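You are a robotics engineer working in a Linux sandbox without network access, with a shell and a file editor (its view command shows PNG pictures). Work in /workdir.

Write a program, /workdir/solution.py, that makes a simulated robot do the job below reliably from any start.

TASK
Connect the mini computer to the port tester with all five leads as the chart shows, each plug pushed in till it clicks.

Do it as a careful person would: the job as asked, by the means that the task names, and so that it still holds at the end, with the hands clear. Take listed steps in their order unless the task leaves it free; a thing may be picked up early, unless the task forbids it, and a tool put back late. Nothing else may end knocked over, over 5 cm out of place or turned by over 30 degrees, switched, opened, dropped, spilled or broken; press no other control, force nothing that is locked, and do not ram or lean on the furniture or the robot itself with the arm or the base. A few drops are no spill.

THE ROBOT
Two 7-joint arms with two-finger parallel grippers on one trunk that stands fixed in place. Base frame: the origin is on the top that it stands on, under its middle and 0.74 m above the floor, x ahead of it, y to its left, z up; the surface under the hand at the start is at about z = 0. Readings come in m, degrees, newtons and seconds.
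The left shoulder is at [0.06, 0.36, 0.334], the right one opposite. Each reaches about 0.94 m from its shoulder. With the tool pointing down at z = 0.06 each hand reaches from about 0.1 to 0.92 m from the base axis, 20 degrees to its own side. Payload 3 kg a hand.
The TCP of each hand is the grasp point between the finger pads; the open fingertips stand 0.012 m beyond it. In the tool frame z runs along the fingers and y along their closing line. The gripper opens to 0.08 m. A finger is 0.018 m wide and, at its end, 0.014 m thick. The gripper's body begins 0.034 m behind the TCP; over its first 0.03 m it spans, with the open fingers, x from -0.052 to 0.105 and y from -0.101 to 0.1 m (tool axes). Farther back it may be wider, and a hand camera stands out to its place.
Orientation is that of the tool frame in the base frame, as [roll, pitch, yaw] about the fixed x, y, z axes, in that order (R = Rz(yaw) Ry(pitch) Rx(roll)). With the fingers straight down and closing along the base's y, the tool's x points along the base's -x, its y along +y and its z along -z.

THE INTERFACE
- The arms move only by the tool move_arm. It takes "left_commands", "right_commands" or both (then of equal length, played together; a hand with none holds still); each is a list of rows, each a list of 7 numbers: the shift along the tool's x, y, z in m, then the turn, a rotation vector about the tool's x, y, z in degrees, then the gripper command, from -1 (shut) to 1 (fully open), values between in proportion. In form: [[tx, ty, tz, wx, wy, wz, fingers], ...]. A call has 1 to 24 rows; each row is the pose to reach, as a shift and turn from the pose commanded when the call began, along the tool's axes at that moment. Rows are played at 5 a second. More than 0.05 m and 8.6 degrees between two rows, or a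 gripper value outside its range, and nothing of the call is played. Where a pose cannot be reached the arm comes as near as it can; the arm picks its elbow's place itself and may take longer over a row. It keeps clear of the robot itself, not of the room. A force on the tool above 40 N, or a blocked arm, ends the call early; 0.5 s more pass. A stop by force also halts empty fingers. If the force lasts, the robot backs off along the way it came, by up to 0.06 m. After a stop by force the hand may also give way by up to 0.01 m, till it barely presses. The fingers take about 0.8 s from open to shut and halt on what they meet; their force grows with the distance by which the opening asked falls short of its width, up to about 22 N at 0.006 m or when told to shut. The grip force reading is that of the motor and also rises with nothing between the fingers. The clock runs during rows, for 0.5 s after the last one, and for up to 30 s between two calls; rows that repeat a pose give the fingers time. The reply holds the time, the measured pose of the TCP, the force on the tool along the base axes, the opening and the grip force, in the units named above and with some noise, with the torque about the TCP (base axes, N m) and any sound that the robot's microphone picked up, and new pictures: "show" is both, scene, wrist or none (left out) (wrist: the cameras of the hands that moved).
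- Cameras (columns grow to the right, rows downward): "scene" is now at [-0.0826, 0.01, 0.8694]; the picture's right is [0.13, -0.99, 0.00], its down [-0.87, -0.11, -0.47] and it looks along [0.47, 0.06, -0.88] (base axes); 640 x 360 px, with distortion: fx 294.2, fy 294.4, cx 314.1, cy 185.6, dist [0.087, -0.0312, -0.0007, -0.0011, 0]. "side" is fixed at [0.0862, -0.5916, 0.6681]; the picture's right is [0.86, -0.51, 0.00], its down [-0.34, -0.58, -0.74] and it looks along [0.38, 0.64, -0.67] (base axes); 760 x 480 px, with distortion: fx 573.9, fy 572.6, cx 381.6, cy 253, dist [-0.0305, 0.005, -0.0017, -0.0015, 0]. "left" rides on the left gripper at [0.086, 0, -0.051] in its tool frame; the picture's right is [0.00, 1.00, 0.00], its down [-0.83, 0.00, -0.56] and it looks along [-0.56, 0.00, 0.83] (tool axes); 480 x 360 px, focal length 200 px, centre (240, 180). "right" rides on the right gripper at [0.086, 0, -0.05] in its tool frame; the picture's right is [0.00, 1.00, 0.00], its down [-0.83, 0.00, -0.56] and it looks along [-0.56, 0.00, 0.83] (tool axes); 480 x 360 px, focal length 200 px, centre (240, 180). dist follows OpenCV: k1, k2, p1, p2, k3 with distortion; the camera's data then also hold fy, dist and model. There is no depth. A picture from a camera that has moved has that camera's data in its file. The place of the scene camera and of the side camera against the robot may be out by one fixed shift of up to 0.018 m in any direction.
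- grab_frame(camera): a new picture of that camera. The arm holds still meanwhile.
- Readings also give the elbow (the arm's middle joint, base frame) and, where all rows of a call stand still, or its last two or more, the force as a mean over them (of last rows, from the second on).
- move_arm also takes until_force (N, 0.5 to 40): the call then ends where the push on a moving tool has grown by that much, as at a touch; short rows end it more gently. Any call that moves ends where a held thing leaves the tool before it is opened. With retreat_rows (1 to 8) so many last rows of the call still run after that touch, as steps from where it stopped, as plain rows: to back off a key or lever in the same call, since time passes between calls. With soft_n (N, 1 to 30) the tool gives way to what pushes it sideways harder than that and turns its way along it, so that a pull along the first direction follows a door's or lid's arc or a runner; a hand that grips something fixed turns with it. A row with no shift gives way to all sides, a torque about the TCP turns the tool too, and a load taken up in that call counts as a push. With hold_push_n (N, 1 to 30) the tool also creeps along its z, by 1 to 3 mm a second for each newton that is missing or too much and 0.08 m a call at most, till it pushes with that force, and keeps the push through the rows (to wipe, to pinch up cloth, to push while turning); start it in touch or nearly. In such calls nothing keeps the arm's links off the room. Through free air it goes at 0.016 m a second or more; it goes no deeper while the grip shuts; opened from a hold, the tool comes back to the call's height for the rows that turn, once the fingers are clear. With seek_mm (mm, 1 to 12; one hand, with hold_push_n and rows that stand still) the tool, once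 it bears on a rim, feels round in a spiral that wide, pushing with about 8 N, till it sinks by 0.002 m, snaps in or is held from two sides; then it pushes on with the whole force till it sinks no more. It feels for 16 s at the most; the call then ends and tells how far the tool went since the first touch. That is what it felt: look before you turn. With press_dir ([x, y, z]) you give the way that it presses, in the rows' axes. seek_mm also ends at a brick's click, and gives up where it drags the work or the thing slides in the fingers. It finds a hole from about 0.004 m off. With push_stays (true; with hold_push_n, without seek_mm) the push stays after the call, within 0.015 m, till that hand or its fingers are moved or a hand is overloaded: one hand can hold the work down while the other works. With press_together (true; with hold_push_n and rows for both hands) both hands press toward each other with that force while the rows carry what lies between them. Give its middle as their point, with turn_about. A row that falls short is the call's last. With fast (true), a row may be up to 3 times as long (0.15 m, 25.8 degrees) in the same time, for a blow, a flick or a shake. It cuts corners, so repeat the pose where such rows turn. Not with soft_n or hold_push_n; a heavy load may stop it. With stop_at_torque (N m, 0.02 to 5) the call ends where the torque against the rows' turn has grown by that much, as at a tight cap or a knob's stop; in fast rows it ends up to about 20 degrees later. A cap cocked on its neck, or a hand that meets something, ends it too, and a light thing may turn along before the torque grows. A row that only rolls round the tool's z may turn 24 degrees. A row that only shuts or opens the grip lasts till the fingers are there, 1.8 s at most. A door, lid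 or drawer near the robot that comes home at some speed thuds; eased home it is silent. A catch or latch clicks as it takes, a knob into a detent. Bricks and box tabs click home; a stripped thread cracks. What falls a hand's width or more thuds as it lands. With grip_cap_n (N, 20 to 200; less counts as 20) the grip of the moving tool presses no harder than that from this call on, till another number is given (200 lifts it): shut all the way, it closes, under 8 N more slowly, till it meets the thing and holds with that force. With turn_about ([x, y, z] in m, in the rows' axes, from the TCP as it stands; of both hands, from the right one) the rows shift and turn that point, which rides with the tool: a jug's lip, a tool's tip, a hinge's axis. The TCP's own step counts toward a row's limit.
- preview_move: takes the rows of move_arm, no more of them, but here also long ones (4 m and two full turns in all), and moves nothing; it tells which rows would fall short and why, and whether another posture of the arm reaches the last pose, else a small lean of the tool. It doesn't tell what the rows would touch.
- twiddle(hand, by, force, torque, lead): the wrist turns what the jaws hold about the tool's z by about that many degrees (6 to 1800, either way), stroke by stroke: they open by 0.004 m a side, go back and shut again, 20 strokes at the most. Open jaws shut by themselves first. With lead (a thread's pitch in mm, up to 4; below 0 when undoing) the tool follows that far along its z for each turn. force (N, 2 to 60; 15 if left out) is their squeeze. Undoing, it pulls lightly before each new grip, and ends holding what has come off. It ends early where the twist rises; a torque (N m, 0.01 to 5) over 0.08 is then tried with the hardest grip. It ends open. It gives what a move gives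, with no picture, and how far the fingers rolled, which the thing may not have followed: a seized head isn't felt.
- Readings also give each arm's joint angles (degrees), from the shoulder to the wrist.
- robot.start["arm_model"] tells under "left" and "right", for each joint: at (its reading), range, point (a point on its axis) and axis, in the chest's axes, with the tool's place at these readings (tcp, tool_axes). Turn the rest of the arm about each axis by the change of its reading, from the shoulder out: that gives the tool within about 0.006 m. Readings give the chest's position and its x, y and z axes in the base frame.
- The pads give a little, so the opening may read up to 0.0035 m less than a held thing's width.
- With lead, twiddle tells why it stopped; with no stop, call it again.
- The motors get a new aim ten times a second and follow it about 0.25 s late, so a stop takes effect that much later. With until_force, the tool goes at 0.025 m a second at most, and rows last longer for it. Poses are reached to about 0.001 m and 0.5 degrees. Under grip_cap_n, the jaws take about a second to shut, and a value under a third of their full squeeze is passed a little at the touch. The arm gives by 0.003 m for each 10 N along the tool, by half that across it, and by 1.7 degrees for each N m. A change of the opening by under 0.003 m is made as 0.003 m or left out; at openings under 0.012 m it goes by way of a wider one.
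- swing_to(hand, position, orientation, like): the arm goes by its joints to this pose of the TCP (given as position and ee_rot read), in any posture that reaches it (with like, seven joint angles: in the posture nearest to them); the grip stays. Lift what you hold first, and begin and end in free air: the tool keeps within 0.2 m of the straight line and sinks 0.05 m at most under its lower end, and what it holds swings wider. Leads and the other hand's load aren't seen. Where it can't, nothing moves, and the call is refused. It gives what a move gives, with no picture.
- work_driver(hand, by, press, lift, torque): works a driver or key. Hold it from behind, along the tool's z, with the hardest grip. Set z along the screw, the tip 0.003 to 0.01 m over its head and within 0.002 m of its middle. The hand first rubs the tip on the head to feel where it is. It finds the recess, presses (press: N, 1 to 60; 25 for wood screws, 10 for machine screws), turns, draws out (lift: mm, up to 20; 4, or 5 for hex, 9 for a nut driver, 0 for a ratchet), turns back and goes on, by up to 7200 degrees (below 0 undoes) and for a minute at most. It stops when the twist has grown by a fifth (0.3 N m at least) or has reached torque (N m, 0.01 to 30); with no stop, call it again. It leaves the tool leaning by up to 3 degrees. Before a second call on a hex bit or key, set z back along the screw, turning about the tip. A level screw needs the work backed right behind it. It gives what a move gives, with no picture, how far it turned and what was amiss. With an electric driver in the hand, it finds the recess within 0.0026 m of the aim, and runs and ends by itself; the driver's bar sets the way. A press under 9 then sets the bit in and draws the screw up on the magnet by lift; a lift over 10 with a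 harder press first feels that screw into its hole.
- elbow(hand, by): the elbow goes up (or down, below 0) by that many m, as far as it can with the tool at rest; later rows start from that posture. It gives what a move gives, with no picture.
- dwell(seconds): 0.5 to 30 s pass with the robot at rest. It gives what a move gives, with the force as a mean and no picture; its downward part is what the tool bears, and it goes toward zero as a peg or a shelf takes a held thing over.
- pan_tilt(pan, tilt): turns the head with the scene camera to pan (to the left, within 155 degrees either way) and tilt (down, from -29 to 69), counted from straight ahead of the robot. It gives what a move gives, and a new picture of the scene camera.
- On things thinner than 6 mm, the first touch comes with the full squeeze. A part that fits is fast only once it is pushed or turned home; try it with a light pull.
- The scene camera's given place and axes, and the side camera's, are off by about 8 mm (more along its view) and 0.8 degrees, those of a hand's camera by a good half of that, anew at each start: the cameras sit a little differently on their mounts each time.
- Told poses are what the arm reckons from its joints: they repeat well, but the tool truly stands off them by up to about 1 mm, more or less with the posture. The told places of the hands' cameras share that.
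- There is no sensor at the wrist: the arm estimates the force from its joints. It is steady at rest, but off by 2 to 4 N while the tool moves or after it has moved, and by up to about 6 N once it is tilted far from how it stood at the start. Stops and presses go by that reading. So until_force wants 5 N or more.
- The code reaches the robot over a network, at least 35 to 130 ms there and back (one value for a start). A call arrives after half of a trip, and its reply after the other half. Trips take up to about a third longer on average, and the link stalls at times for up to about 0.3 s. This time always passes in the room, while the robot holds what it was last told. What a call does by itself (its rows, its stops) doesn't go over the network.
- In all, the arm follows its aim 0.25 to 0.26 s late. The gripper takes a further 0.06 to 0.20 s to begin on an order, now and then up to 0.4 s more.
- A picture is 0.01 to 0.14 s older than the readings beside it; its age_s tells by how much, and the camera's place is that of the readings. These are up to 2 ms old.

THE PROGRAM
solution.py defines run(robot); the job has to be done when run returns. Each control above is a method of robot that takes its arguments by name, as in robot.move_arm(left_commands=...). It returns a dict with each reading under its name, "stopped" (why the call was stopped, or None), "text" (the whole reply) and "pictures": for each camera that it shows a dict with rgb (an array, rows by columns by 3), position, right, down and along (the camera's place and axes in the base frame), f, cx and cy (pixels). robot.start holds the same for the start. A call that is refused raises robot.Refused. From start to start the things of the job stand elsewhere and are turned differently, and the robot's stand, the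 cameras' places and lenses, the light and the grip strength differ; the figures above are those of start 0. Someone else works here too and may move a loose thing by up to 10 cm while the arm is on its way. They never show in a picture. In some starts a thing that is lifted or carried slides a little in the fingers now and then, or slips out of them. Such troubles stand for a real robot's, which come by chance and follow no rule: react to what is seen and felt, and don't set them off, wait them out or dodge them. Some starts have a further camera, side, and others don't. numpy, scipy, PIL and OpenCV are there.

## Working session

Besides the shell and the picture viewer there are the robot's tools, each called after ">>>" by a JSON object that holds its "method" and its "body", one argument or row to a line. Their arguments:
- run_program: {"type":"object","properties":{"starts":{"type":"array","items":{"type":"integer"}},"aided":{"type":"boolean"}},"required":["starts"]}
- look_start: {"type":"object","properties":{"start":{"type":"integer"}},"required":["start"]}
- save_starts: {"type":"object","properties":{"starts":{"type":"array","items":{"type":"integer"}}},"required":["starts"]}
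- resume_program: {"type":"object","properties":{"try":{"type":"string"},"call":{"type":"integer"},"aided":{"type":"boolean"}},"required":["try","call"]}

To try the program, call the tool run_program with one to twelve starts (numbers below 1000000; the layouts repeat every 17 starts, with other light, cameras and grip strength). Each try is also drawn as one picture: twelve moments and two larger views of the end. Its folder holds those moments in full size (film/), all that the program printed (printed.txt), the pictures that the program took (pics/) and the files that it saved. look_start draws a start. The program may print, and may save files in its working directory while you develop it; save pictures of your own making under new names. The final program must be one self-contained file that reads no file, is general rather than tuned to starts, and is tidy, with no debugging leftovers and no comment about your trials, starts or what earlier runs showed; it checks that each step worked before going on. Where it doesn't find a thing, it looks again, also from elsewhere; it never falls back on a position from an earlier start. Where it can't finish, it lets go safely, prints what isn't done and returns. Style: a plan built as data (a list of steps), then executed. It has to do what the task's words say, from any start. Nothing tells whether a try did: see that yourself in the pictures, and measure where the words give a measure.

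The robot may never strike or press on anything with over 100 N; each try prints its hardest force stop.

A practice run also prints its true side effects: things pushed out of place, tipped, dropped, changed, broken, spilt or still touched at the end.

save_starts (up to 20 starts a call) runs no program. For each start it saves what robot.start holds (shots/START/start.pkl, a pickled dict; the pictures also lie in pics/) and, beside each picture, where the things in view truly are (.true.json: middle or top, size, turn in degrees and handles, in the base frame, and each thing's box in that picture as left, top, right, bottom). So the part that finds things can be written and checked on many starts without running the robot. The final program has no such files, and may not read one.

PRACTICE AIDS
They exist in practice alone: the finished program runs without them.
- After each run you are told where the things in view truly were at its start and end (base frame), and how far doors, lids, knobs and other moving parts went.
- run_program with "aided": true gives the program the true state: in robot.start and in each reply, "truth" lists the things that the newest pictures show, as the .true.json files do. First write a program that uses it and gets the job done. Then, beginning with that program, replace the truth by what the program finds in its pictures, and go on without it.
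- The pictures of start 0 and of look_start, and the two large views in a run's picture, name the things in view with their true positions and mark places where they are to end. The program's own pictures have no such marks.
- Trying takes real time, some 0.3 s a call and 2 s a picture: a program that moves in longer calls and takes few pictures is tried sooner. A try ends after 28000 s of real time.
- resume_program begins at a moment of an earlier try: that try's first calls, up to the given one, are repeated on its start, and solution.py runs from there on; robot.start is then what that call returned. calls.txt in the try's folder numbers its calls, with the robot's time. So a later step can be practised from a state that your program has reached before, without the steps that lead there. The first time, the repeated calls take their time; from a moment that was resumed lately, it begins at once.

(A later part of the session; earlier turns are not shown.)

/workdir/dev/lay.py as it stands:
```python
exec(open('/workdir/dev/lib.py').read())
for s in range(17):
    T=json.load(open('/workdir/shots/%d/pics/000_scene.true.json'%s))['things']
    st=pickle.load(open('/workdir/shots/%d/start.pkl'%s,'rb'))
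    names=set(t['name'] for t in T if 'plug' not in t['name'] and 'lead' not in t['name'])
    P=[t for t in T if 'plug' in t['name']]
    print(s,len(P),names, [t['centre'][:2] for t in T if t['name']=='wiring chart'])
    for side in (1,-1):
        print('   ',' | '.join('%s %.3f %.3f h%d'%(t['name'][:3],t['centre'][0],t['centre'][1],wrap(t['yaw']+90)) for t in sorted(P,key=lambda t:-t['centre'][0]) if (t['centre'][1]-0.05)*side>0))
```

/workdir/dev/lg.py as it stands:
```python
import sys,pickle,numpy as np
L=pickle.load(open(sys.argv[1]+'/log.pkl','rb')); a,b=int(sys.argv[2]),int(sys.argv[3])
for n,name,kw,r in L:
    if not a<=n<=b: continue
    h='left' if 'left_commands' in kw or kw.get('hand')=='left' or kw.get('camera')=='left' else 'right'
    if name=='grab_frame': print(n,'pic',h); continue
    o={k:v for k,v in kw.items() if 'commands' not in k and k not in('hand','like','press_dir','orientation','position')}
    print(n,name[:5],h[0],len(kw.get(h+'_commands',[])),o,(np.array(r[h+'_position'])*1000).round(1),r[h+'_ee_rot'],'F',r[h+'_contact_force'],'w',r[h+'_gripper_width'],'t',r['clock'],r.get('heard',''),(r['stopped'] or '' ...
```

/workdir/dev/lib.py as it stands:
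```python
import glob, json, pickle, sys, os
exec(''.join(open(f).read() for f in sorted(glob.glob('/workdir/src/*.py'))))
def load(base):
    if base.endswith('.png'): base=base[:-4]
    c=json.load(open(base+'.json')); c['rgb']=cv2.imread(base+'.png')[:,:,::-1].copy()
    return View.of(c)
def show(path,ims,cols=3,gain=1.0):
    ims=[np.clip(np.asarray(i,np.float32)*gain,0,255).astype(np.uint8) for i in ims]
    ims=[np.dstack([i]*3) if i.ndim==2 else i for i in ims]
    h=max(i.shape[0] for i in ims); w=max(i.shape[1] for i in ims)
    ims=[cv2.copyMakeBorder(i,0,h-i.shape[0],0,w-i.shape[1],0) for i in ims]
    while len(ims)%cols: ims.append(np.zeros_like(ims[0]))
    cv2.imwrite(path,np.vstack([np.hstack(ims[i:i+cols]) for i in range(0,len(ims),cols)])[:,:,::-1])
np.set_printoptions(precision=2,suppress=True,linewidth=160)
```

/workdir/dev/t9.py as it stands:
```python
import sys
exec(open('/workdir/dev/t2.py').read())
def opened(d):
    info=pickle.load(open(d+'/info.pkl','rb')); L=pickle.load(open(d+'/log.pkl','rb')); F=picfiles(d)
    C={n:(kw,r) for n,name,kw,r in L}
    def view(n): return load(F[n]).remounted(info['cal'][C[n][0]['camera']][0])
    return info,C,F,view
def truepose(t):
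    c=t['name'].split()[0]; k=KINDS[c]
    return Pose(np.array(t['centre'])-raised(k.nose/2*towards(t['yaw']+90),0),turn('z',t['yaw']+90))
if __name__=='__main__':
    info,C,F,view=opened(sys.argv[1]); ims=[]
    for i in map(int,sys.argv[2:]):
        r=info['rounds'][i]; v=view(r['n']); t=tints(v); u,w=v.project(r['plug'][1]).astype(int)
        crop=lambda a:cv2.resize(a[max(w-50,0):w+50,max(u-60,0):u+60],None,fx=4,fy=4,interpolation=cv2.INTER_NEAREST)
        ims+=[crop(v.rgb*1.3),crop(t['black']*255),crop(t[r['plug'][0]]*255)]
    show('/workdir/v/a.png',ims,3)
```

View /workdir/start0/pics/000_side.png

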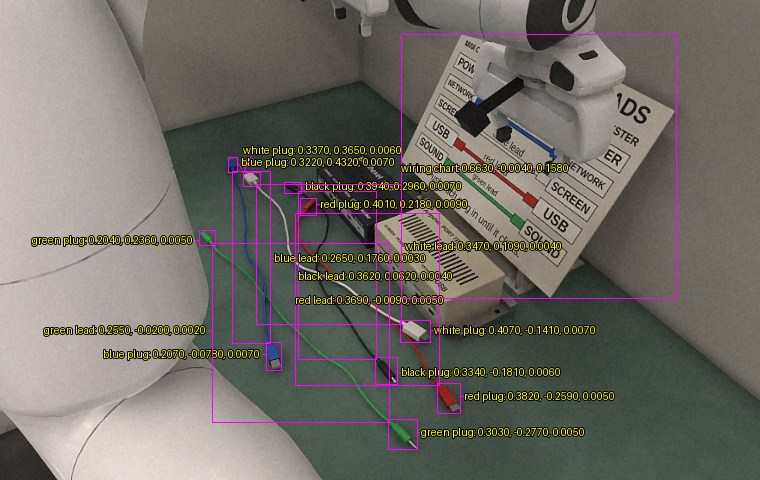

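```bash
cd /workdir; python dev/lay.py; cat dev/t2.py; cat runs/008_start9/printed.txt | head -80
```

```text
0 10 {'wiring chart'} [[0.663, -0.004]]
    red 0.401 0.218 h33 | bla 0.394 0.296 h104 | whi 0.337 0.365 h96 | blu 0.322 0.432 h77 | gre 0.204 0.236 h100
    whi 0.407 -0.141 h-70 | red 0.382 -0.259 h-94 | bla 0.334 -0.181 h-87 | gre 0.303 -0.277 h-79 | blu 0.207 -0.078 h-101
1 10 {'wiring chart'} [[0.603, -0.017]]
    whi 0.382 0.262 h84 | gre 0.353 0.328 h84 | bla 0.275 0.177 h91 | blu 0.233 0.148 h88 | red 0.154 0.153 h97
    whi 0.330 -0.263 h-96 | gre 0.300 -0.191 h-96 | bla 0.283 -0.326 h-89 | red 0.246 -0.339 h-86 | blu 0.183 -0.369 h-96
2 10 {'wiring chart'} [[0.661, -0.05]]
    gre 0.399 0.318 h27 | whi 0.389 0.193 h93 | bla 0.344 0.147 h97 | red 0.262 0.199 h90 | blu 0.219 0.110 h95
    whi 0.413 -0.334 h-87 | bla 0.302 -0.340 h-80 | gre 0.280 -0.191 h-26 | red 0.267 -0.306 h-90 | blu 0.263 -0.412 h-84
3 10 {'wiring chart'} [[0.664, 0.021]]
    bla 0.462 0.393 h81 | whi 0.382 0.305 h91 | gre 0.329 0.414 h98 | red 0.251 0.223 h97 | blu 0.164 0.288 h93
    whi 0.418 -0.222 h-85 | gre 0.398 -0.096 h-91 | bla 0.345 -0.084 h-107 | red 0.312 -0.278 h-83 | blu 0.194 -0.234 h-87
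4 10 {'port tester'} []
    whi 0.385 0.424 h88 | bla 0.344 0.283 h96 | gre 0.303 0.326 h84 | red 0.263 0.228 h96 | blu 0.209 0.374 h85
    bla 0.438 -0.210 h-78 | whi 0.370 -0.100 h-91 | red 0.315 -0.273 h-84 | gre 0.244 -0.188 h-96 | blu 0.161 -0.147 h-95
5 10 {'wiring chart'} [[0.672, 0.043]]
    bla 0.409 0.220 h91 | whi 0.354 0.271 h90 | red 0.317 0.195 h91 | blu 0.238 0.378 h98 | gre 0.197 0.303 h102
    bla 0.422 -0.283 h-89 | whi 0.351 -0.256 h-90 | red 0.326 -0.310 h-89 | gre 0.288 -0.210 h-80 | blu 0.208 -0.131 h-88
6 10 {'port tester'} []
    whi 0.393 0.416 h92 | bla 0.334 0.297 h102 | gre 0.272 0.447 h90 | blu 0.224 0.352 h95 | red 0.194 0.275 h93
    bla 0.439 -0.195 h-78 | whi 0.408 -0.111 h-87 | gre 0.276 -0.075 h-90 | blu 0.266 -0.169 h-85 | red 0.217 -0.229 h-87
7 10 {'mini computer'} []
    whi 0.381 0.325 h94 | red 0.323 0.395 h100 | bla 0.322 0.208 h93 | gre 0.274 0.329 h87 | blu 0.182 0.228 h101
    red 0.414 -0.102 h-81 | whi 0.405 -0.196 h-87 | bla 0.346 -0.295 h-87 | blu 0.279 -0.282 h-86 | gre 0.224 -0.191 h-98
8 10 {'mini computer'} []
    blu 0.402 0.191 h93 | whi 0.373 0.207 h90 | gre 0.333 0.378 h96 | bla 0.320 0.292 h91 | red 0.261 0.235 h90
    whi 0.435 -0.316 h-82 | gre 0.383 -0.140 h-89 | bla 0.329 -0.211 h-89 | blu 0.319 -0.314 h-100 | red 0.264 -0.270 h-90
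9 10 {'mini computer'} []
    whi 0.435 0.388 h83 | blu 0.361 0.386 h81 | bla 0.321 0.251 h95 | gre 0.257 0.315 h86 | red 0.196 0.234 h94
    whi 0.370 -0.135 h-97 | bla 0.326 -0.253 h-90 | gre 0.272 -0.201 h-93 | blu 0.233 -0.119 h-103 | red 0.228 -0.270 h-86
10 10 {'mini computer'} []
    gre 0.394 0.406 h89 | whi 0.352 0.256 h89 | red 0.262 0.282 h98 | bla 0.244 0.195 h96 | blu 0.190 0.374 h94
    gre 0.387 -0.116 h-91 | whi 0.339 -0.271 h-91 | bla 0.300 -0.304 h-84 | red 0.255 -0.219 h-91 | blu 0.224 -0.148 h-86
11 10 {'mini computer'} []
    bla 0.444 0.381 h80 | whi 0.374 0.293 h105 | gre 0.304 0.188 h98 | red 0.264 0.199 h82 | blu 0.169 0.286 h96
    whi 0.418 -0.226 h-84 | gre 0.378 -0.328 h-82 | bla 0.355 -0.114 h-97 | blu 0.244 -0.231 h-80 | red 0.195 -0.300 h-95
12 10 {'mini computer'} []
    whi 0.335 0.295 h87 | blu 0.312 0.409 h80 | bla 0.268 0.185 h93 | gre 0.232 0.390 h97 | red 0.209 0.219 h89
    gre 0.342 -0.115 h-89 | whi 0.301 -0.229 h-93 | bla 0.283 -0.318 h-88 | red 0.201 -0.286 h-91 | blu 0.190 -0.088 h-104
13 10 {'port tester'} []
    whi 0.359 0.448 h93 | gre 0.350 0.340 h87 | bla 0.314 0.454 h91 | red 0.263 0.422 h91 | blu 0.166 0.322 h100
    whi 0.387 -0.078 h-87 | bla 0.327 -0.050 h-88 | gre 0.325 -0.182 h-93 | red 0.269 -0.083 h-89 | blu 0.254 -0.193 h-80
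14 10 {'wiring chart'} [[0.602, 0.02]]
    whi 0.376 0.369 h83 | red 0.341 0.181 h96 | gre 0.338 0.255 h78 | bla 0.303 0.186 h91 | blu 0.262 0.407 h100
    bla 0.379 -0.310 h-81 | blu 0.360 -0.104 h-81 | red 0.344 -0.322 h-90 | whi 0.311 -0.153 h-87 | gre 0.221 -0.253 h-103
15 10 {'wiring chart'} [[0.667, 0.182]]
    gre 0.397 0.320 h81 | whi 0.345 0.418 h90 | bla 0.342 0.294 h79 | red 0.252 0.328 h87 | blu 0.195 0.454 h92
    whi 0.354 -0.105 h-84 | gre 0.310 -0.191 h-94 | bla 0.243 -0.200 h-101 | blu 0.227 -0.068 h-80 | red 0.195 -0.171 h-97
16 10 {'wiring chart'} [[0.668, 0.04]]
    whi 0.364 0.321 h94 | bla 0.351 0.215 h88 | gre 0.287 0.346 h92 | blu 0.224 0.318 h79 | red 0.136 0.177 h102
    whi 0.398 -0.205 h-86 | bla 0.332 -0.288 h-92 | gre 0.302 -0.176 h-88 | red 0.243 -0.316 h-78 | blu 0.146 -0.173 h-130
exec(open('/workdir/dev/lib.py').read())
def picfiles(d):
    """call number -> picture file"""
    L=pickle.load(open(d+'/log.pkl','rb'))
    files=[f for f in sorted(glob.glob(d+'/pics/*.png'),key=lambda f:int(f.split('/')[-1].split('_')[0])) if not f.split('/')[-1].startswith('000')]
    calls=[n for n,name,kw,r in L if r.get('pictures')]
    assert len(calls)==len(files),(len(calls),len(files))
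    return dict(zip(calls,files))
def runviews(d):
    info=pickle.load(open(d+'/info.pkl','rb')); out=[]; F=picfiles(d)
    for n,h,tag,truth in info['tags']:
        out.append((tag,h,load(F[n]).remounted(info['cal'][h][0]),truth))
    info['boxes']={h:{n:Pose(*b) for n,b in info['cal'][h][1].items()} for h in HANDS}
    return info,out
#0 call 28  white [ 372. -131.] h-97 s1.26 hindrance 0.047
('white', 'tester') ['land', 'drag', 'withdraw']
#1 call 41  black [320. 246.] h94 s0.90 hindrance 0.008
('black', 'computer') ['land', 'drag', 'withdraw']
#2 call 54  white [ 320. -124.] h-93 s1.26 hindrance 0.011
('white', 'tester') ['land', 'drag', 'withdraw']
#3 call 65  white [ 320. -124.] h-94 s1.26 hindrance 0.000
('white', 'tester') ['pick_up', 'bring_to_socket', 'push_home', 'let_go']
   touch [-0.     -0.0001  0.0004] 
   seek  [0.0012 0.0009 0.0008] snap stopped in row 5 (left hand): it sank and bears again, or is held from two sides; the commanded pose is now the measured one 0.0192
#4 call 84  black [313. 239.] h69 s0.90 hindrance 0.007
('black', 'computer') ['land', 'drag', 'withdraw']
#5 call 95  black [314. 241.] h72 s0.84 hindrance 0.000
('black', 'computer') ['pick_up', 'bring_to_socket', 'push_home', 'let_go']
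   touch [ 0.003  -0.0011  0.0001] snap
   seek  [ 0.0036 -0.0004  0.0008] snapsnap stopped in row 5 (right hand): it sank and bears again, or is held from two sides; the commanded pose is now the measured one 0.01
#6 call 114  black [ 311. -190.] h-82 s0.92 hindrance 0.000
('black', 'tester') ['pick_up', 'bring_to_socket', 'push_home', 'let_go']
   touch [ 0.0003  0.0005 -0.0002] snap
   seek  [0.0003 0.0005 0.001 ] snapsnap stopped in row 5 (left hand): it sank and bears again, or is held from two sides; the commanded pose is now the measured one 0.01
#7 call 131  green [ 272. -197.] h-80 s1.28 hindrance 0.000
('green', 'tester') ['pick_up', 'bring_to_socket', 'push_home', 'let_go']
   touch [0.0021 0.0004 0.0001] snap
   seek  [0.0008 0.0002 0.0011] snapsnap stopped in row 5 (left hand): it sank and bears again, or is held from two sides; the commanded pose is now the measured one 0.0092
#8 call 146  green [257. 319.] h86 s1.26 hindrance 0.001
('green', 'computer') ['land', 'drag', 'withdraw']
#9 call 163  blue [ 235. -106.] h-97 s1.28 hindrance 0.007
('blue', 'tester') ['land', 'drag', 'withdraw']
#10 call 176  blue [ 247. -103.] h-100 s1.29 hindrance 0.000
('blue', 'tester') ['pick_up', 'bring_to_socket', 'push_home', 'let_go']
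   touch [0.0012 0.0003 0.0004] snap
   seek  [0.0003 0.0002 0.0011] snapsnap stopped in row 5 (left hand): it sank and bears again, or is held from two sides; the commanded pose is now the measured one 0.014
#11 call 195  red [195. 231.] h93 s1.29 hindrance 0.000
('red', 'computer') ['pick_up', 'bring_to_socket', 'push_home', 'let_go']
   touch [0.0035 0.0002 0.0002] snap
   seek  [ 0.0049 -0.0012  0.0012] snapsnap stopped in row 5 (right hand): it sank and bears again, or is held from two sides; the commanded pose is now the measured one 0.0151
#12 call 212  blue [353. 331.] h66 s1.28 hindrance 0.004
('blue', 'computer') ['land', 'drag', 'withdraw']
#13 call 223  blue [342. 331.] h64 s1.28 hindrance 0.000
('blue', 'computer') ['pick_up', 'bring_to_socket', 'push_home', 'let_go']
   touch [ 0.0039 -0.0006  0.0008] snap
   seek  [ 0.0041 -0.0009  0.0009] snapsnap stopped in row 5 (right hand): it sank and bears again, or is held from two sides; the commanded pose is now the measured one 0.014
#14 call 238  white [435. 391.] h87 s1.25 hindrance 0.028
('white', 'computer') ['land', 'drag', 'withdraw']
#15 call 251  white [403. 390.] h103 s1.25 hindrance 0.020
('white', 'computer') ['land', 'drag', 'withdraw']
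#16 call 266  white [332. 382.] h101 s1.26 hindrance 0.000
('white', 'computer') ['pick_up', 'bring_to_socket', 'push_home', 'let_go']
   touch [ 0.0041  0.0004 -0.0001] snap
   seek  [ 0.0053 -0.0007  0.0008] snapsnap stopped in row 5 (right hand): it sank and bears again, or is held from two sides; the commanded pose is now the measured one 0.0192
#17 call 283  green [269. 325.] h83 s1.31 hindrance 0.000
('green', 'computer') ['pick_up', 'bring_to_socket', 'push_home', 'let_go']
   touch [0.0038 0.0005 0.0001] snap
   seek  [ 0.0038 -0.0008  0.0006] snapsnap stopped in row 5 (right hand): it sank and bears again, or is held from two sides; the commanded pose is now the measured one 0.0092
#18 call 298  red [ 226. -270.] h-84 s1.23 hindrance 0.029
('red', 'tester') ['land', 'drag', 'withdraw']
('red', 'tester') swing_to was refused: it found no way there; nothing moved
#19 call 304  red [ 228. -271.] h-85 s1.24 hindrance 0.027
('red', 'tester') ['land', 'drag', 'withdraw']
#20 call 318  red [ 255. -261.] h-112 s1.29 hindrance 0.000
('red', 'tester') ['pick_up', 'bring_to_socket', 'push_home', 'let_go']
   touch [0.0007 0.0003 0.0002] snap
   seek  [ 0.0016 -0.0001  0.0025] snapsnap stopped in row 5 (left hand): it sank and bears again, or is held from two sides; the commanded pose is now the measured one 0.0151
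All five leads are connected.
real 1001 s {'swing_to': (32, 99), 'move_arm': (223, 792), 'grab_frame': (76, 78)}
```

```bash
cd /workdir; python dev/lg.py runs/008_start9 1 75 j | cut -c1-260
```

```text
1 swing r 0 {} [ 360.  -420.4  550.1] [-180.0, -0.1, 180.0] F [2.3, -0.5, 0.1] w 0.0799 t 2.2    [-10.9, -42.1, -0.3, 124.4, -0.2, 97.8, -11.1]
2 move_ l 10 {} [299.9  40.3 170. ] [-179.9, 0.1, 179.9] F [-1.1, -3.5, 0.9] w 0.0799 t 4.8    [22.5, -9.3, 32.2, 155.8, 9.3, 32.3, 46.4]
3 pic left
4 move_ l 8 {} [349.4  82.1 109.7] [-180.0, 14.7, 145.1] F [0.3, -0.7, 0.4] w 0.0799 t 9.4    [13.2, 4.6, 20.6, 160.0, -51.6, 1.6, 50.0]
5 pic left
6 move_ l 8 {} [378.9 -60.1  75.4] [179.8, 14.9, 179.7] F [0.0, -0.5, -1.7] w 0.0799 t 11.8    [36.1, 23.4, 14.8, 132.9, -50.9, 22.2, 96.2]
7 pic left
8 move_ l 8 {} [ 359.2 -117.3  110.4] [-179.9, 10.0, -144.9] F [-0.8, -2.2, -1.2] w 0.0799 t 14.1    [40.6, 24.3, 18.8, 122.6, -29.2, 38.4, 116.7]
9 pic left
10 move_ l 3 {} [ 358.8 -117.3  219.5] [-179.7, 10.0, -145.0] F [0.8, -0.7, -0.2] w 0.0799 t 15.5    [38.0, 11.9, 22.8, 121.8, -19.4, 49.5, 108.3]
11 swing l 0 {} [359.7 419.8 550.6] [-179.9, 0.1, -179.9] F [-0.2, -3.0, -1.4] w 0.0799 t 19.1    [-10.9, -42.3, -0.3, 124.4, -0.1, 97.8, -11.0]
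12 swing r 0 {} [299.4  50.1 199.8] [-179.8, 0.2, -179.9] F [0.0, -1.7, 1.0] w 0.0799 t 21.9    [53.1, -0.6, 6.7, 141.1, -0.3, 39.5, 60.0]
13 move_ r 3 {} [300.8  49.4 170.3] [-180.0, -0.2, 180.0] F [2.5, -2.0, 0.5] w 0.0799 t 23.1    [52.8, 3.2, 6.7, 141.9, -0.3, 35.1, 59.7]
14 pic right
15 move_ r 8 {} [348.6  22.8 110.3] [179.7, 15.4, -145.0] F [0.5, -2.7, -0.1] w 0.0799 t 27.5    [56.3, 11.6, -6.7, 149.1, -27.8, 5.0, 42.2]
16 pic right
17 move_ r 8 {} [377.3 164.3  73.4] [-179.6, 15.1, -179.7] F [0.9, -3.0, 1.4] w 0.0799 t 29.9    [71.5, 32.6, -11.6, 117.5, -17.6, 24.6, 77.4]
18 pic right
19 move_ r 8 {} [358.3 222.3 110.6] [-179.9, 9.6, 145.1] F [2.0, -2.7, 0.2] w 0.0799 t 32.2    [75.3, 36.1, -11.8, 101.6, -3.5, 44.9, 103.0]
20 pic right
21 move_ r 9 {} [389.2 200.1 250.4] [-179.8, -24.8, -179.8] F [1.1, -1.1, -0.3] w 0.0799 t 34.8    [50.0, 31.2, 4.9, 85.5, 17.6, 79.0, 48.6]
22 pic right
23 move_ r 13 {} [ 387.5 -199.7  248.1] [-180.0, -25.2, -179.8] F [2.6, -1.4, 1.1] w 0.0799 t 38.1    [33.9, -11.2, -12.0, 141.9, 7.4, 72.7, 18.7]
24 pic right
25 swing r 0 {} [ 359.4 -420.4  550.6] [-180.0, 0.0, -179.9] F [2.5, -1.6, 0.6] w 0.0799 t 40.8    [-10.9, -42.3, -0.3, 124.4, -0.2, 97.9, -11.3]
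26 swing l 0 {} [ 369.3 -125.9  199.8] [-179.9, 11.8, 83.8] F [0.2, -1.0, -1.1] w 0.0799 t 43.4    [48.5, 11.7, 8.1, 127.6, 11.2, 32.3, -48.9]
27 move_ l 5 {} [ 370.  -125.9  115. ] [180.0, 12.3, 84.4] F [0.5, 0.4, -0.6] w 0.0799 t 45.0    [49.8, 21.9, 7.3, 128.2, 14.0, 21.1, -51.9]
28 pic left
29 move_ l 16 {} [ 393.7 -103.9   55.7] [179.9, 20.1, 179.6] F [0.2, -0.4, -0.8] w 0.0 t 50.0    [97.9, 38.5, -37.4, 128.0, 16.7, 12.4, 52.1]
30 move_ l 5 {'until_force': 8} [ 394.9 -104.9   30.8] [179.9, 20.1, -179.9] F [-2.2, -1.8, -0.4] w 0.0 t 51.6    [95.3, 41.8, -34.4, 126.3, 18.0, 10.6, 52.4]
31 move_ l 10 {'until_force': 6} [ 393.4 -104.4   15.9] [179.9, 20.1, -179.9] F [-0.4, 0.6, -1.5] w 0.0 t 54.2    [94.0, 43.6, -32.6, 125.7, 18.6, 9.2, 52.4]
32 move_ l 14 {'until_force': 9} [325.5 -94.   16. ] [-180.0, 20.1, -179.8] F [1.2, -1.8, -1.3] w 0.0 t 57.6    [104.2, 40.8, -34.9, 133.7, 19.8, 6.9, 57.9]
33 move_ l 3 {} [326.  -92.6 115.2] [-179.9, 20.0, -179.9] F [-0.1, -0.4, -2.6] w 0.0 t 58.8    [119.8, 28.4, -53.4, 138.3, 12.3, 17.4, 59.9]
34 move_ l 8 {} [ 391.2 -200.9  249.4] [-179.8, -24.8, 179.8] F [-0.1, -1.0, -0.3] w 0.0 t 61.0    [78.9, 35.9, -33.4, 83.9, 37.1, 85.4, 37.9]
35 pic left
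36 move_ l 13 {} [390.9 200.2 251.6] [179.7, -25.1, -179.9] F [-1.7, -2.0, -0.8] w 0.0 t 64.4    [73.6, -17.2, -50.9, 141.2, -2.6, 72.9, 28.0]
37 pic left
38 swing l 0 {} [359.8 419.7 550.2] [-179.9, 0.0, -180.0] F [0.3, -3.2, -1.6] w 0.0 t 68.2    [-10.6, -42.3, -0.4, 124.5, -0.1, 97.8, -10.9]
39 swing r 0 {} [321.8 250.4 199.3] [-179.8, 11.7, -87.9] F [2.1, -2.4, 1.9] w 0.0799 t 71.5    [78.4, 24.6, -13.1, 108.9, 17.0, 37.5, -37.8]
40 move_ r 5 {} [323.1 250.7 115.7] [-180.0, 12.2, -87.9] F [1.6, -1.4, -0.5] w 0.0799 t 73.1    [75.0, 33.0, -8.8, 109.1, 20.8, 28.5, -41.5]
41 pic right
42 move_ r 15 {} [350.9 157.5  52.9] [-179.9, -0.2, -175.1] F [2.1, -0.9, 0.7] w 0.0 t 77.9    [90.6, 38.6, -29.4, 114.9, 32.5, 34.9, 34.3]
43 move_ r 5 {'until_force': 8} [351.8 156.9  28.4] [-179.9, -0.2, -175.1] F [0.1, -2.7, 2.1] w 0.0 t 79.5    [88.8, 41.5, -27.2, 113.8, 34.1, 32.9, 33.2]
44 move_ r 10 {'until_force': 6} [352.4 156.9  13.6] [179.7, 0.1, -175.2] F [0.5, -1.3, 0.2] w 0.0 t 82.1    [87.7, 43.2, -25.7, 113.4, 35.2, 31.0, 32.4]
45 move_ r 13 {'until_force': 9} [297.4 123.4  13.3] [179.7, 0.2, -175.2] F [2.9, -1.0, 0.9] w 0.0 t 85.3    [93.2, 37.5, -25.3, 124.8, 38.1, 24.9, 32.5]
46 move_ r 3 {} [297.2 123.2 114.6] [179.7, 0.2, -175.2] F [0.2, -1.5, 0.5] w 0.0 t 86.7    [101.2, 23.5, -36.0, 129.1, 24.9, 33.8, 41.7]
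47 move_ r 7 {} [389.2 200.3 250.1] [-179.9, -25.1, -179.8] F [1.2, -2.0, 3.0] w 0.0 t 88.7    [77.4, 35.2, -31.2, 84.1, 35.8, 85.2, 38.6]
48 pic right
49 move_ r 13 {} [ 386.7 -199.7  249.1] [180.0, -25.0, 179.8] F [1.0, -0.1, 1.1] w 0.0 t 92.0    [71.0, -17.2, -48.3, 142.2, -1.8, 72.2, 27.7]
50 pic right
51 swing r 0 {} [ 360.1 -420.   550.4] [-180.0, 0.2, -179.9] F [3.0, -2.3, 0.2] w 0.0 t 95.7    [-10.6, -42.3, -0.5, 124.5, -0.2, 97.6, -11.1]
52 swing l 0 {} [ 316.7 -118.8  199.2] [-180.0, 11.7, 85.7] F [-0.1, -2.3, 0.6] w 0.0 t 98.7    [64.6, 6.8, -3.3, 134.7, 13.7, 29.4, -44.4]
53 move_ l 5 {} [ 317.4 -118.   115.9] [179.8, 12.2, 85.2] F [0.3, -1.7, -0.4] w 0.0 t 100.3    [61.8, 17.7, 0.6, 135.1, 20.4, 17.8, -51.4]
54 pic left
55 move_ l 16 {} [303.6 -40.6  54.9] [-180.0, 19.8, 179.8] F [-0.5, -1.2, -0.2] w 0.0 t 105.4    [115.4, 31.9, -43.9, 146.2, 24.6, 5.4, 52.4]
56 move_ l 5 {'until_force': 8} [302.8 -40.6  31.2] [179.9, 19.8, -179.7] F [1.8, -1.5, -0.5] w 0.0 t 107.0    [110.2, 34.8, -38.0, 144.7, 26.1, 2.8, 52.5]
57 move_ l 10 {'until_force': 6} [303.6 -40.3  16.1] [-179.8, 20.2, 180.0] F [0.9, 0.0, -1.9] w 0.0 t 109.6    [106.9, 36.9, -34.4, 143.9, 26.7, 0.1, 52.2]
58 move_ l 10 {'until_force': 9} [257.7 -33.3  16. ] [-179.7, 20.2, 180.0] F [0.7, -0.3, -0.3] w 0.0 t 112.2    [115.2, 35.8, -35.8, 147.9, 28.9, -0.2, 56.3]
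59 move_ l 3 {} [256.4 -33.1 114.2] [-179.7, 20.0, 179.9] F [-0.7, -1.6, -2.5] w 0.0 t 113.4    [146.3, 26.6, -69.6, 153.1, 21.9, 13.9, 58.5]
60 move_ l 9 {} [ 392.7 -200.7  250.4] [-179.9, -24.7, -180.0] F [0.4, -2.3, 0.5] w 0.0 t 115.8    [85.7, 39.4, -43.7, 83.2, 43.1, 88.5, 35.2]
61 pic left
62 move_ l 13 {} [391.1 199.7 251.6] [179.7, -24.8, -179.7] F [0.8, -2.4, 0.0] w 0.0 t 119.2    [83.9, -22.7, -60.6, 141.2, -8.3, 73.2, 33.4]
63 pic left
64 move_ l 15 {} [ 318.1 -120.1  116. ] [-179.9, 12.0, 85.2] F [0.4, -2.2, -0.6] w 0.0 t 123.4    [102.3, 23.7, -38.3, 131.6, 49.2, 26.8, -71.0]
65 pic left
66 move_ l 5 {} [ 319.1 -120.5   53.9] [-179.9, 12.0, 85.7] F [0.7, -1.3, -0.4] w 0.0321 t 125.7    [96.0, 32.6, -30.3, 127.8, 61.6, 23.5, -80.3]
67 move_ l 5 {'until_force': 8} [ 320.7 -120.3   31.3] [-179.9, 12.0, 85.7] F [-0.5, -2.1, -1.9] w 0.0321 t 127.3    [93.1, 35.7, -27.0, 126.0, 65.0, 22.2, -83.4]
68 move_ l 11 {'until_force': 6} [ 319.9 -120.6   15.3] [-179.9, 12.0, 85.7] F [-1.3, -1.1, -0.5] w 0.0321 t 130.1    [91.4, 37.9, -24.9, 124.7, 67.4, 21.1, -85.5]
69 move_ l 2 {} [ 320.  -120.8   14.3] [-179.9, 12.0, 85.8] F [-1.2, -1.5, -1.2] w 0.0192 t 131.3    [91.3, 38.0, -24.7, 124.7, 67.4, 21.1, -85.5]
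70 move_ l 18 {} [380.    9.7  70.8] [-180.0, 12.2, 179.5] F [1.3, -1.2, 0.2] w 0.0192 t 135.6    [116.9, 38.4, -56.1, 140.8, 63.3, 22.2, 7.6]
71 pic left
72 move_ l 10 {'until_force': 8} [400.    9.5  38.3] [-179.8, 11.7, 180.0] F [1.3, -0.2, -1.5] w 0.0192 t 138.3    [108.3, 43.1, -49.2, 135.8, 69.3, 21.6, 2.3]
73 move_ l 10 {'until_force': 6} [409.7   9.6  38.8] [-180.0, 12.2, 180.0] F [-0.5, -1.5, 0.0] w 0.0192 t 140.8  in row 9 (left hand): the force on the tool changed by as much as was asked; the commanded pose now li  [107.1, 43.7, -49.2, 134.8, 68.8, 21.7, 2.0
74 move_ l 5 {'hold_push_n': 27, 'seek_mm': 4} [419.9  10.6  39.2] [-180.0, 10.1, 179.7] F [0.5, -1.6, 0.4] w 0.0192 t 146.9 snap in row 5 (left hand): it sank and bears again, or is held from two sides; the commanded pose is now th [[0.0084, 0.001, 0.0005]] [
75 move_ l 2 {} [419.9  10.6  39.2] [-180.0, 10.1, 179.7] F [1.4, -2.3, 0.6] w 0.0262 t 148.2    [104.3, 43.3, -49.0, 133.4, 66.4, 24.1, 1.7]
```

```bash
cd /workdir; grep -h -E "touch|seek|pick_up" runs/008_start1/printed.txt runs/008_start10/printed.txt | cut -c1-150; python - <<'E'
import pickle
st=pickle.load(open('/workdir/shots/0/start.pkl','rb'))
print(st['arm_model']['left']); print(st['arm_model']['right'])
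E
```

```text
('white', 'tester') ['pick_up', 'bring_to_socket', 'push_home', 'let_go']
   touch [ 0.004  -0.0002  0.0009] 
   seek  [0.0071 0.0011 0.0005] snap stopped in row 5 (left hand): it sank and bears again, or is held from two sides; the commanded pose is now the m
('blue', 'computer') ['pick_up', 'bring_to_socket', 'push_home', 'let_go']
   touch [-0.0005  0.0004 -0.0002] snap
   seek  [0.0007 0.0019 0.    ] snapsnap stopped in row 5 (right hand): it sank and bears again, or is held from two sides; the commanded pose is now 
('black', 'computer') ['pick_up', 'bring_to_socket', 'push_home', 'let_go']
   touch [ 0.0041 -0.0003  0.0001] snap
   seek  [ 0.0052  0.0015 -0.0008] snapsnap stopped in row 5 (right hand): it sank and bears again, or is held from two sides; the commanded pose is n
('green', 'tester') ['pick_up', 'bring_to_socket', 'push_home', 'let_go']
   touch [ 0.0021  0.0005 -0.0004] snap
   seek  [ 0.0015  0.0014 -0.0004] snapsnap stopped in row 5 (left hand): it sank and bears again, or is held from two sides; the commanded pose is no
('black', 'tester') ['pick_up', 'bring_to_socket', 'push_home', 'let_go']
   touch [ 0.0029 -0.     -0.0004] snap
   seek  [0.0016 0.0014 0.0012] snapsnap stopped in row 5 (left hand): it sank and bears again, or is held from two sides; the commanded pose is now t
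('blue', 'tester') ['pick_up', 'bring_to_socket', 'push_home', 'let_go']
   touch [ 0.0009  0.0008 -0.0008] snap
   seek  [0.0003 0.0013 0.0008] snapsnap stopped in row 5 (left hand): it sank and bears again, or is held from two sides; the commanded pose is now t
('red', 'computer') ['pick_up', 'bring_to_socket', 'push_home', 'let_go']
   touch [ 0.0017  0.0005 -0.0009] snap
   seek  [0.0014 0.0014 0.    ] snapsnap stopped in row 5 (right hand): it sank and bears again, or is held from two sides; the commanded pose is now 
('green', 'computer') ['pick_up', 'bring_to_socket', 'push_home', 'let_go']
   touch [ 0.0021 -0.0004  0.0002] snap
   seek  [-0.0028  0.0012  0.0018] snap stopped in row 5 (right hand): it sank and bears again, or is held from two sides; the commanded pose is now t
('red', 'tester') ['pick_up', 'bring_to_socket', 'push_home', 'let_go']
   touch [ 0.001   0.0001 -0.0004] snap
   seek  [0.0018 0.0005 0.0003] snapsnap stopped in row 5 (left hand): it sank and bears again, or is held from two sides; the commanded pose is now t
('white', 'computer') ['pick_up', 'bring_to_socket', 'push_home', 'let_go']
   touch [ 0.0014 -0.0001 -0.0011] snap
   seek  [ 0.0016  0.0014 -0.0009] snapsnap stopped in row 5 (right hand): it sank and bears again, or is held from two sides; the commanded pose is n
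('green', 'tester') ['pick_up', 'bring_to_socket', 'push_home', 'let_go']
   touch [ 0.004   0.0006 -0.0002] 
   seek  [0.0024 0.0009 0.0003] snap stopped in row 5 (left hand): it sank and bears again, or is held from two sides; the commanded pose is now the m
('white', 'computer') ['pick_up', 'bring_to_socket', 'push_home', 'let_go']
   touch [-0.0008  0.0007  0.0006] snap
   seek  [0.0026 0.0003 0.0017] snapsnap stopped in row 5 (right hand): it sank and bears again, or is held from two sides; the commanded pose is now 
('red', 'computer') ['pick_up', 'bring_to_socket', 'push_home', 'let_go']
   touch [0.0001 0.001  0.0004] snap
   seek  [0.0006 0.0003 0.0012] snapsnap stopped in row 5 (right hand): it sank and bears again, or is held from two sides; the commanded pose is now 
('black', 'computer') ['pick_up', 'bring_to_socket', 'push_home', 'let_go']
   touch [ 0.0019  0.0005 -0.0001] snap
   seek  [-0.001   0.0003  0.0007] snapsnap stopped in row 5 (right hand): it sank and bears again, or is held from two sides; the commanded pose is n
('black', 'tester') ['pick_up', 'bring_to_socket', 'push_home', 'let_go']
   touch [ 0.0034  0.0006 -0.0003] snap
   seek  [0.0034 0.001  0.0005] snapsnap stopped in row 5 (left hand): it sank and bears again, or is held from two sides; the commanded pose is now t
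('blue', 'tester') ['pick_up', 'bring_to_socket', 'push_home', 'let_go']
   touch [ 0.0028 -0.0001  0.0002] snap
   seek  [0.0035 0.0007 0.0002] snapsnap stopped in row 5 (left hand): it sank and bears again, or is held from two sides; the commanded pose is now t
('blue', 'computer') ['pick_up', 'bring_to_socket', 'push_home', 'let_go']
   touch [ 0.0018 -0.0002 -0.0007] snap
   seek  [-0.0076  0.0002  0.0004] snap stopped in row 5 (right hand): it sank and bears again, or is held from two sides; the commanded pose is now t
('green', 'computer') ['pick_up', 'bring_to_socket', 'push_home', 'let_go']
   touch [ 0.0022  0.0003 -0.0001] snap
   seek  [0.0015 0.0003 0.0015] snapsnap stopped in row 5 (right hand): it sank and bears again, or is held from two sides; the commanded pose is now 
('red', 'tester') ['pick_up', 'bring_to_socket', 'push_home', 'let_go']
   touch [ 0.0033  0.0003 -0.0003] snap
   seek  [0.0036 0.0008 0.0004] snapsnap stopped in row 5 (left hand): it sank and bears again, or is held from two sides; the commanded pose is now t
('white', 'tester') ['pick_up', 'bring_to_socket', 'push_home', 'let_go']
   touch [ 0.0045  0.0008 -0.0005] snap
   seek  [0.0086 0.0014 0.0002] snapsnap stopped in row 5 (left hand): it sank and bears again, or is held from two sides; the commanded pose is now t
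{'at': [1.08, -4.8, 2.18, 131.03, 0.21, 53.72, 3.05], 'range': [[-164.0, 164.0], [-99.0, 99.0], [-164.0, 164.0], [6.0, 174.0], [-164.0, 164.0], [-33.0, 179.0], [-209.0, 119.0]], 'point': [[0.06, 0.36, 0.0], [0.06, 0.36, 0.0], [0.0335, 0.3605, 0.3149], [0.1156, 0.3558, 0.3218], [0.4736, 0.336, 0.1614], [0.4736, 0.336, 0.1614], [0.5616, 0.3312, 0.0545]], 'axis': [[0.0, 0.0, -1.0], [0.0189, 0.9998, 0.0], [0.0837, -0.0016, -0.9965], [0.0568, 0.9984, 0.0032], [-0.8055, 0.0439, 0.591], [0.0546, 0.9985, 0.0002], [-0.0009, -0.0002, 1.0]], 'slides': [False, False, False, False, False, False, False], 'tcp': [0.5617, 0.3312, -0.0455], 'tool_axes': [[-1.0, 0.0014, -0.0009], [0.0014, 1.0, 0.0002], [0.0009, 0.0002, -1.0]]}
{'at': [18.38, -0.1, 4.56, 125.91, 0.0, 54.18, 22.93], 'range': [[-164.0, 164.0], [-99.0, 99.0], [-164.0, 164.0], [6.0, 174.0], [-164.0, 164.0], [-33.0, 179.0], [-209.0, 119.0]], 'point': [[0.06, -0.36, 0.0], [0.06, -0.36, 0.0], [0.0595, -0.3602, 0.316], [0.1354, -0.328, 0.3162], [0.4667, -0.1879, 0.1584], [0.4667, -0.1879, 0.1584], [0.5478, -0.1536, 0.0514]], 'axis': [[0.0, 0.0, 1.0], [-0.3153, 0.949, 0.0], [-0.0017, -0.0006, 1.0], [-0.3897, 0.9209, -0.0001], [0.7469, 0.316, -0.5851], [-0.3897, 0.921, -0.0001], [0.0002, 0.0, -1.0]], 'slides': [False, False, False, False, False, False, False], 'tcp': [0.5478, -0.1536, -0.0486], 'tool_axes': [[-1.0, 0.0, -0.0002], [0.0, 1.0, 0.0], [0.0002, 0.0, -1.0]]}
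```

```bash
cd /workdir; python - <<'E'
import pickle,glob,numpy as np
for d in sorted(glob.glob('runs/008*')):
    L=pickle.load(open(d+'/log.pkl','rb'))
    for i,(n,name,kw,r) in enumerate(L):
        if 'seek_mm' in kw:
            h='left' if 'left_commands' in kw else 'right'
            p=L[i-1][3]
            print(d[-2:],n,h[0],'w%.1f'%(r[h+'_gripper_width']*1000),'|',p.get('heard','-'),'|',r.get('heard','-'),'|',np.round((np.array(r[h+'_position'])-p[h+'_position'])*1000,1),r[h+'_ee_rot'][1],'dt %.1f'%(r['clock']-p['clock']),r[h+'_contact_force'],p[h+'_contact_force'][0],(r['stopped'] or '')[29:60], r[h+'_gripper_force'])
E
```

```text
t1 66 l w19.0 | - | snap | [12.1  1.4 -0.4] 9.9 dt 4.2 [-2.5, 0.9, 0.1] -0.8  it sank and bears again, or is 40.8
t1 113 r w14.1 | - | snap | [14.2  1.6  0.2] 9.1 dt 4.2 [-3.1, 1.6, -1.5] -0.5 : it sank and bears again, or i 41.0
t1 141 r w9.9 | - | snap | [11.1  1.9 -0.9] 9.9 dt 3.4 [-3.6, 1.1, -2.6] -0.9 : it sank and bears again, or i 41.5
t1 171 l w9.1 | - | snap | [13.4  1.   0. ] 10.0 dt 3.4 [-2.4, 0.2, 0.9] -6.0  it sank and bears again, or is 41.2
t1 201 l w9.9 | - | snap | [8.7 1.5 1.6] 11.0 dt 3.1 [-1.7, 1.0, -0.8] -4.0  it sank and bears again, or is 41.3
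t1 228 l w14.1 | - | snap | [12.4  0.5  1.6] 8.8 dt 3.8 [-2.6, 0.6, -1.4] -2.0  it sank and bears again, or is 41.0
t1 247 r w14.8 | - | snap | [8.7 1.  0.9] 9.9 dt 4.1 [-3.1, 1.1, -2.1] -2.1 : it sank and bears again, or i 40.7
t1 264 r w9.1 | - | - | [9.1 1.6 1.6] 10.8 dt 5.1 [-3.5, 0.5, -2.5] -1.9 : it sank and bears again, or i 40.6
t1 294 l w14.8 | - | snap | [9.8 0.5 0.7] 10.3 dt 3.2 [-2.7, 0.7, -0.9] -2.6  it sank and bears again, or is 40.9
t1 313 r w19.0 | - | snap | [9.2 1.6 0.2] 11.3 dt 3.6 [-2.8, 2.0, -0.9] -1.3 : it sank and bears again, or i 41.4
10 76 l w9.0 | - | snap | [12.4  0.3  0.5] 10.1 dt 3.5 [-2.4, 0.0, 0.8] -1.4  it sank and bears again, or is 43.0
10 95 r w19.1 | - | snap | [12.4 -0.4  1.1] 9.7 dt 3.3 [-1.5, -1.7, 1.0] -1.4 : it sank and bears again, or i 43.2
10 112 r w14.8 | - | snap | [ 9.5 -0.7  0.8] 10.1 dt 5.0 [-1.9, -1.1, 1.8] -0.8 : it sank and bears again, or i 43.4
10 129 r w10.1 | - | snap | [ 7.1 -0.2  0.8] 10.6 dt 3.2 [-1.7, -1.9, -0.1] -6.1 : it sank and bears again, or i 43.0
10 148 l w10.1 | - | snap | [10.   0.4  0.8] 10.3 dt 3.2 [-3.3, 0.8, 1.4] -1.5  it sank and bears again, or is 43.3
10 176 l w14.0 | - | snap | [13.7  0.8  0. ] 10.3 dt 4.2 [-3.5, -1.6, 0.7] -3.8  it sank and bears again, or is 43.4
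10 205 r w14.0 | - | - | [3.6 0.3 1.1] 9.8 dt 6.2 [-1.4, -3.1, 1.5] -0.6 : it sank and bears again, or i 42.9
10 222 r w9.0 | - | snap | [13.3 -0.1  1.6] 10.8 dt 3.4 [-0.9, -1.8, 1.5] -1.1 : it sank and bears again, or i 43.1
10 241 l w14.8 | - | snap | [9.3 0.5 0.7] 10.2 dt 3.8 [-3.4, 1.2, 1.2] -1.6  it sank and bears again, or is 42.8
10 258 l w19.1 | - | snap | [13.1  0.6  0.7] 10.1 dt 8.5 [-2.6, -0.2, 0.6] -1.7  it sank and bears again, or is 43.2
t5 47 r w19.0 | - | snap | [8.2 0.3 0.5] 10.2 dt 4.2 [-2.1, -1.3, -0.2] -2.4 : it sank and bears again, or i 41.0
t5 64 r w15.0 | - | snap | [8.  0.4 0.5] 10.3 dt 4.5 [-2.1, -1.1, 0.3] -4.4 : it sank and bears again, or i 40.3
t5 152 l w9.0 | - | snap | [13.4  0.8  1. ] 10.7 dt 3.6 [3.0, 0.5, 1.6] 2.6  it sank and bears again, or is 40.8
t5 186 r w10.0 | - | snap | [8.2 0.  0.6] 10.9 dt 3.7 [-2.1, -1.0, 0.4] -3.8 : it sank and bears again, or i 40.5
t5 257 l w10.0 | - | snap | [9.2 0.4 0.5] 10.7 dt 4.0 [-2.8, 3.6, 1.0] 0.2  it sank and bears again, or is 41.0
t5 274 l w14.0 | - | snap | [12.7  0.5  1. ] 10.4 dt 3.3 [1.8, 2.0, 0.8] 1.7  it sank and bears again, or is 40.8
t5 302 l w15.0 | - | snap | [9.1 0.  0.9] 9.7 dt 6.7 [-0.5, 1.2, 0.0] 0.8  it sank and bears again, or is 41.1
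t5 319 l w19.0 | - | snap | [10.2  0.2 -0.7] 10.7 dt 4.2 [-1.6, 1.0, 0.7] 1.1  it sank and bears again, or is 40.6
t5 359 r w14.2 | - | snap | [10.9  0.7  0. ] 11.6 dt 3.4 [-0.4, -1.1, -0.8] -2.3 : it sank and bears again, or i 40.6
t5 403 r w9.1 | - | snap | [12.8  0.7  0.2] 10.9 dt 3.6 [-1.9, 0.4, -1.8] -0.8 : it sank and bears again, or i 40.9
t7 81 r w19.1 | - | snap | [10.1  1.7  0.3] 10.6 dt 3.9 [-1.3, 0.3, -0.2] -1.2 : it sank and bears again, or i 27.0
t7 98 r w10.3 | - | snap | [9.1 1.9 0.3] 9.6 dt 3.5 [-0.4, 0.7, 0.1] -3.1 : it sank and bears again, or i 26.6
t7 268 r w9.2 | - | snap | [13.9  1.7 -0.3] 10.7 dt 3.7 [-1.5, 0.6, 0.9] -0.9 : it sank and bears again, or i 26.6
t7 434 r w14.3 | - | snap | [13.2  2.8  0.4] 11.0 dt 3.8 [-2.4, -2.7, -0.9] -0.8 : it sank and bears again, or i 27.2
t9 74 l w19.2 | - | snap | [10.2  1.   0.4] 10.1 dt 6.1 [0.5, -1.6, 0.4] -0.5  it sank and bears again, or is 33.8
t9 104 r w10.0 | - | snap | [10.6  0.7  0.7] 10.5 dt 3.2 [-0.5, -3.0, -1.0] -1.5 : it sank and bears again, or i 34.6
t9 123 l w10.0 | - | snap | [10.   0.   1.2] 10.4 dt 4.0 [-1.3, -0.5, 1.4] -2.3  it sank and bears again, or is 33.9
t9 140 l w9.2 | - | snap | [12.7 -0.2  1. ] 10.5 dt 3.2 [-0.9, -1.1, -0.3] 0.1  it sank and bears again, or is 33.7
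t9 185 l w14.0 | - | snap | [12.1 -0.1  0.7] 10.2 dt 3.8 [0.1, -1.9, -0.9] 0.4  it sank and bears again, or is 33.7
t9 204 r w15.1 | - | snap | [10.4 -1.4  1. ] 9.3 dt 4.9 [-1.5, -1.6, -0.7] 0.6 : it sank and bears again, or i 34.2
t9 232 r w14.0 | - | snap | [13.2 -0.3  0.1] 9.9 dt 3.8 [-1.5, -1.6, 2.5] 0.6 : it sank and bears again, or i 34.2
t9 275 r w19.2 | - | snap | [10.2 -1.1  0.9] 10.8 dt 3.3 [-0.7, -2.5, 1.1] -0.7 : it sank and bears again, or i 34.1
t9 292 r w9.2 | - | snap | [14.  -1.3  0.5] 11.1 dt 3.2 [-1.9, -4.0, 1.2] 0.2 : it sank and bears again, or i 34.4
t9 327 l w15.1 | - | snap | [ 9.9 -0.4  2.3] 8.3 dt 5.7 [-3.1, -0.5, 1.1] 0.7  it sank and bears again, or is 34.0
```

```bash
cd /workdir; cat > dev/t10.py <<'E'
import sys
__name__='x'
exec(open('/workdir/dev/t9.py').read())
ims=[]
for d,ns in (('runs/008_start9',(3,7,71)),('runs/008_start7',(14,18,78))):
    info,C,F,view=opened(d)
    for n in ns:
        n=min(F,key=lambda k:abs(k-n)); ims.append(view(n).rgb*1.3)
show('v/a.png',ims,3)
E
python dev/t10.py
```

```text
(no output)
```

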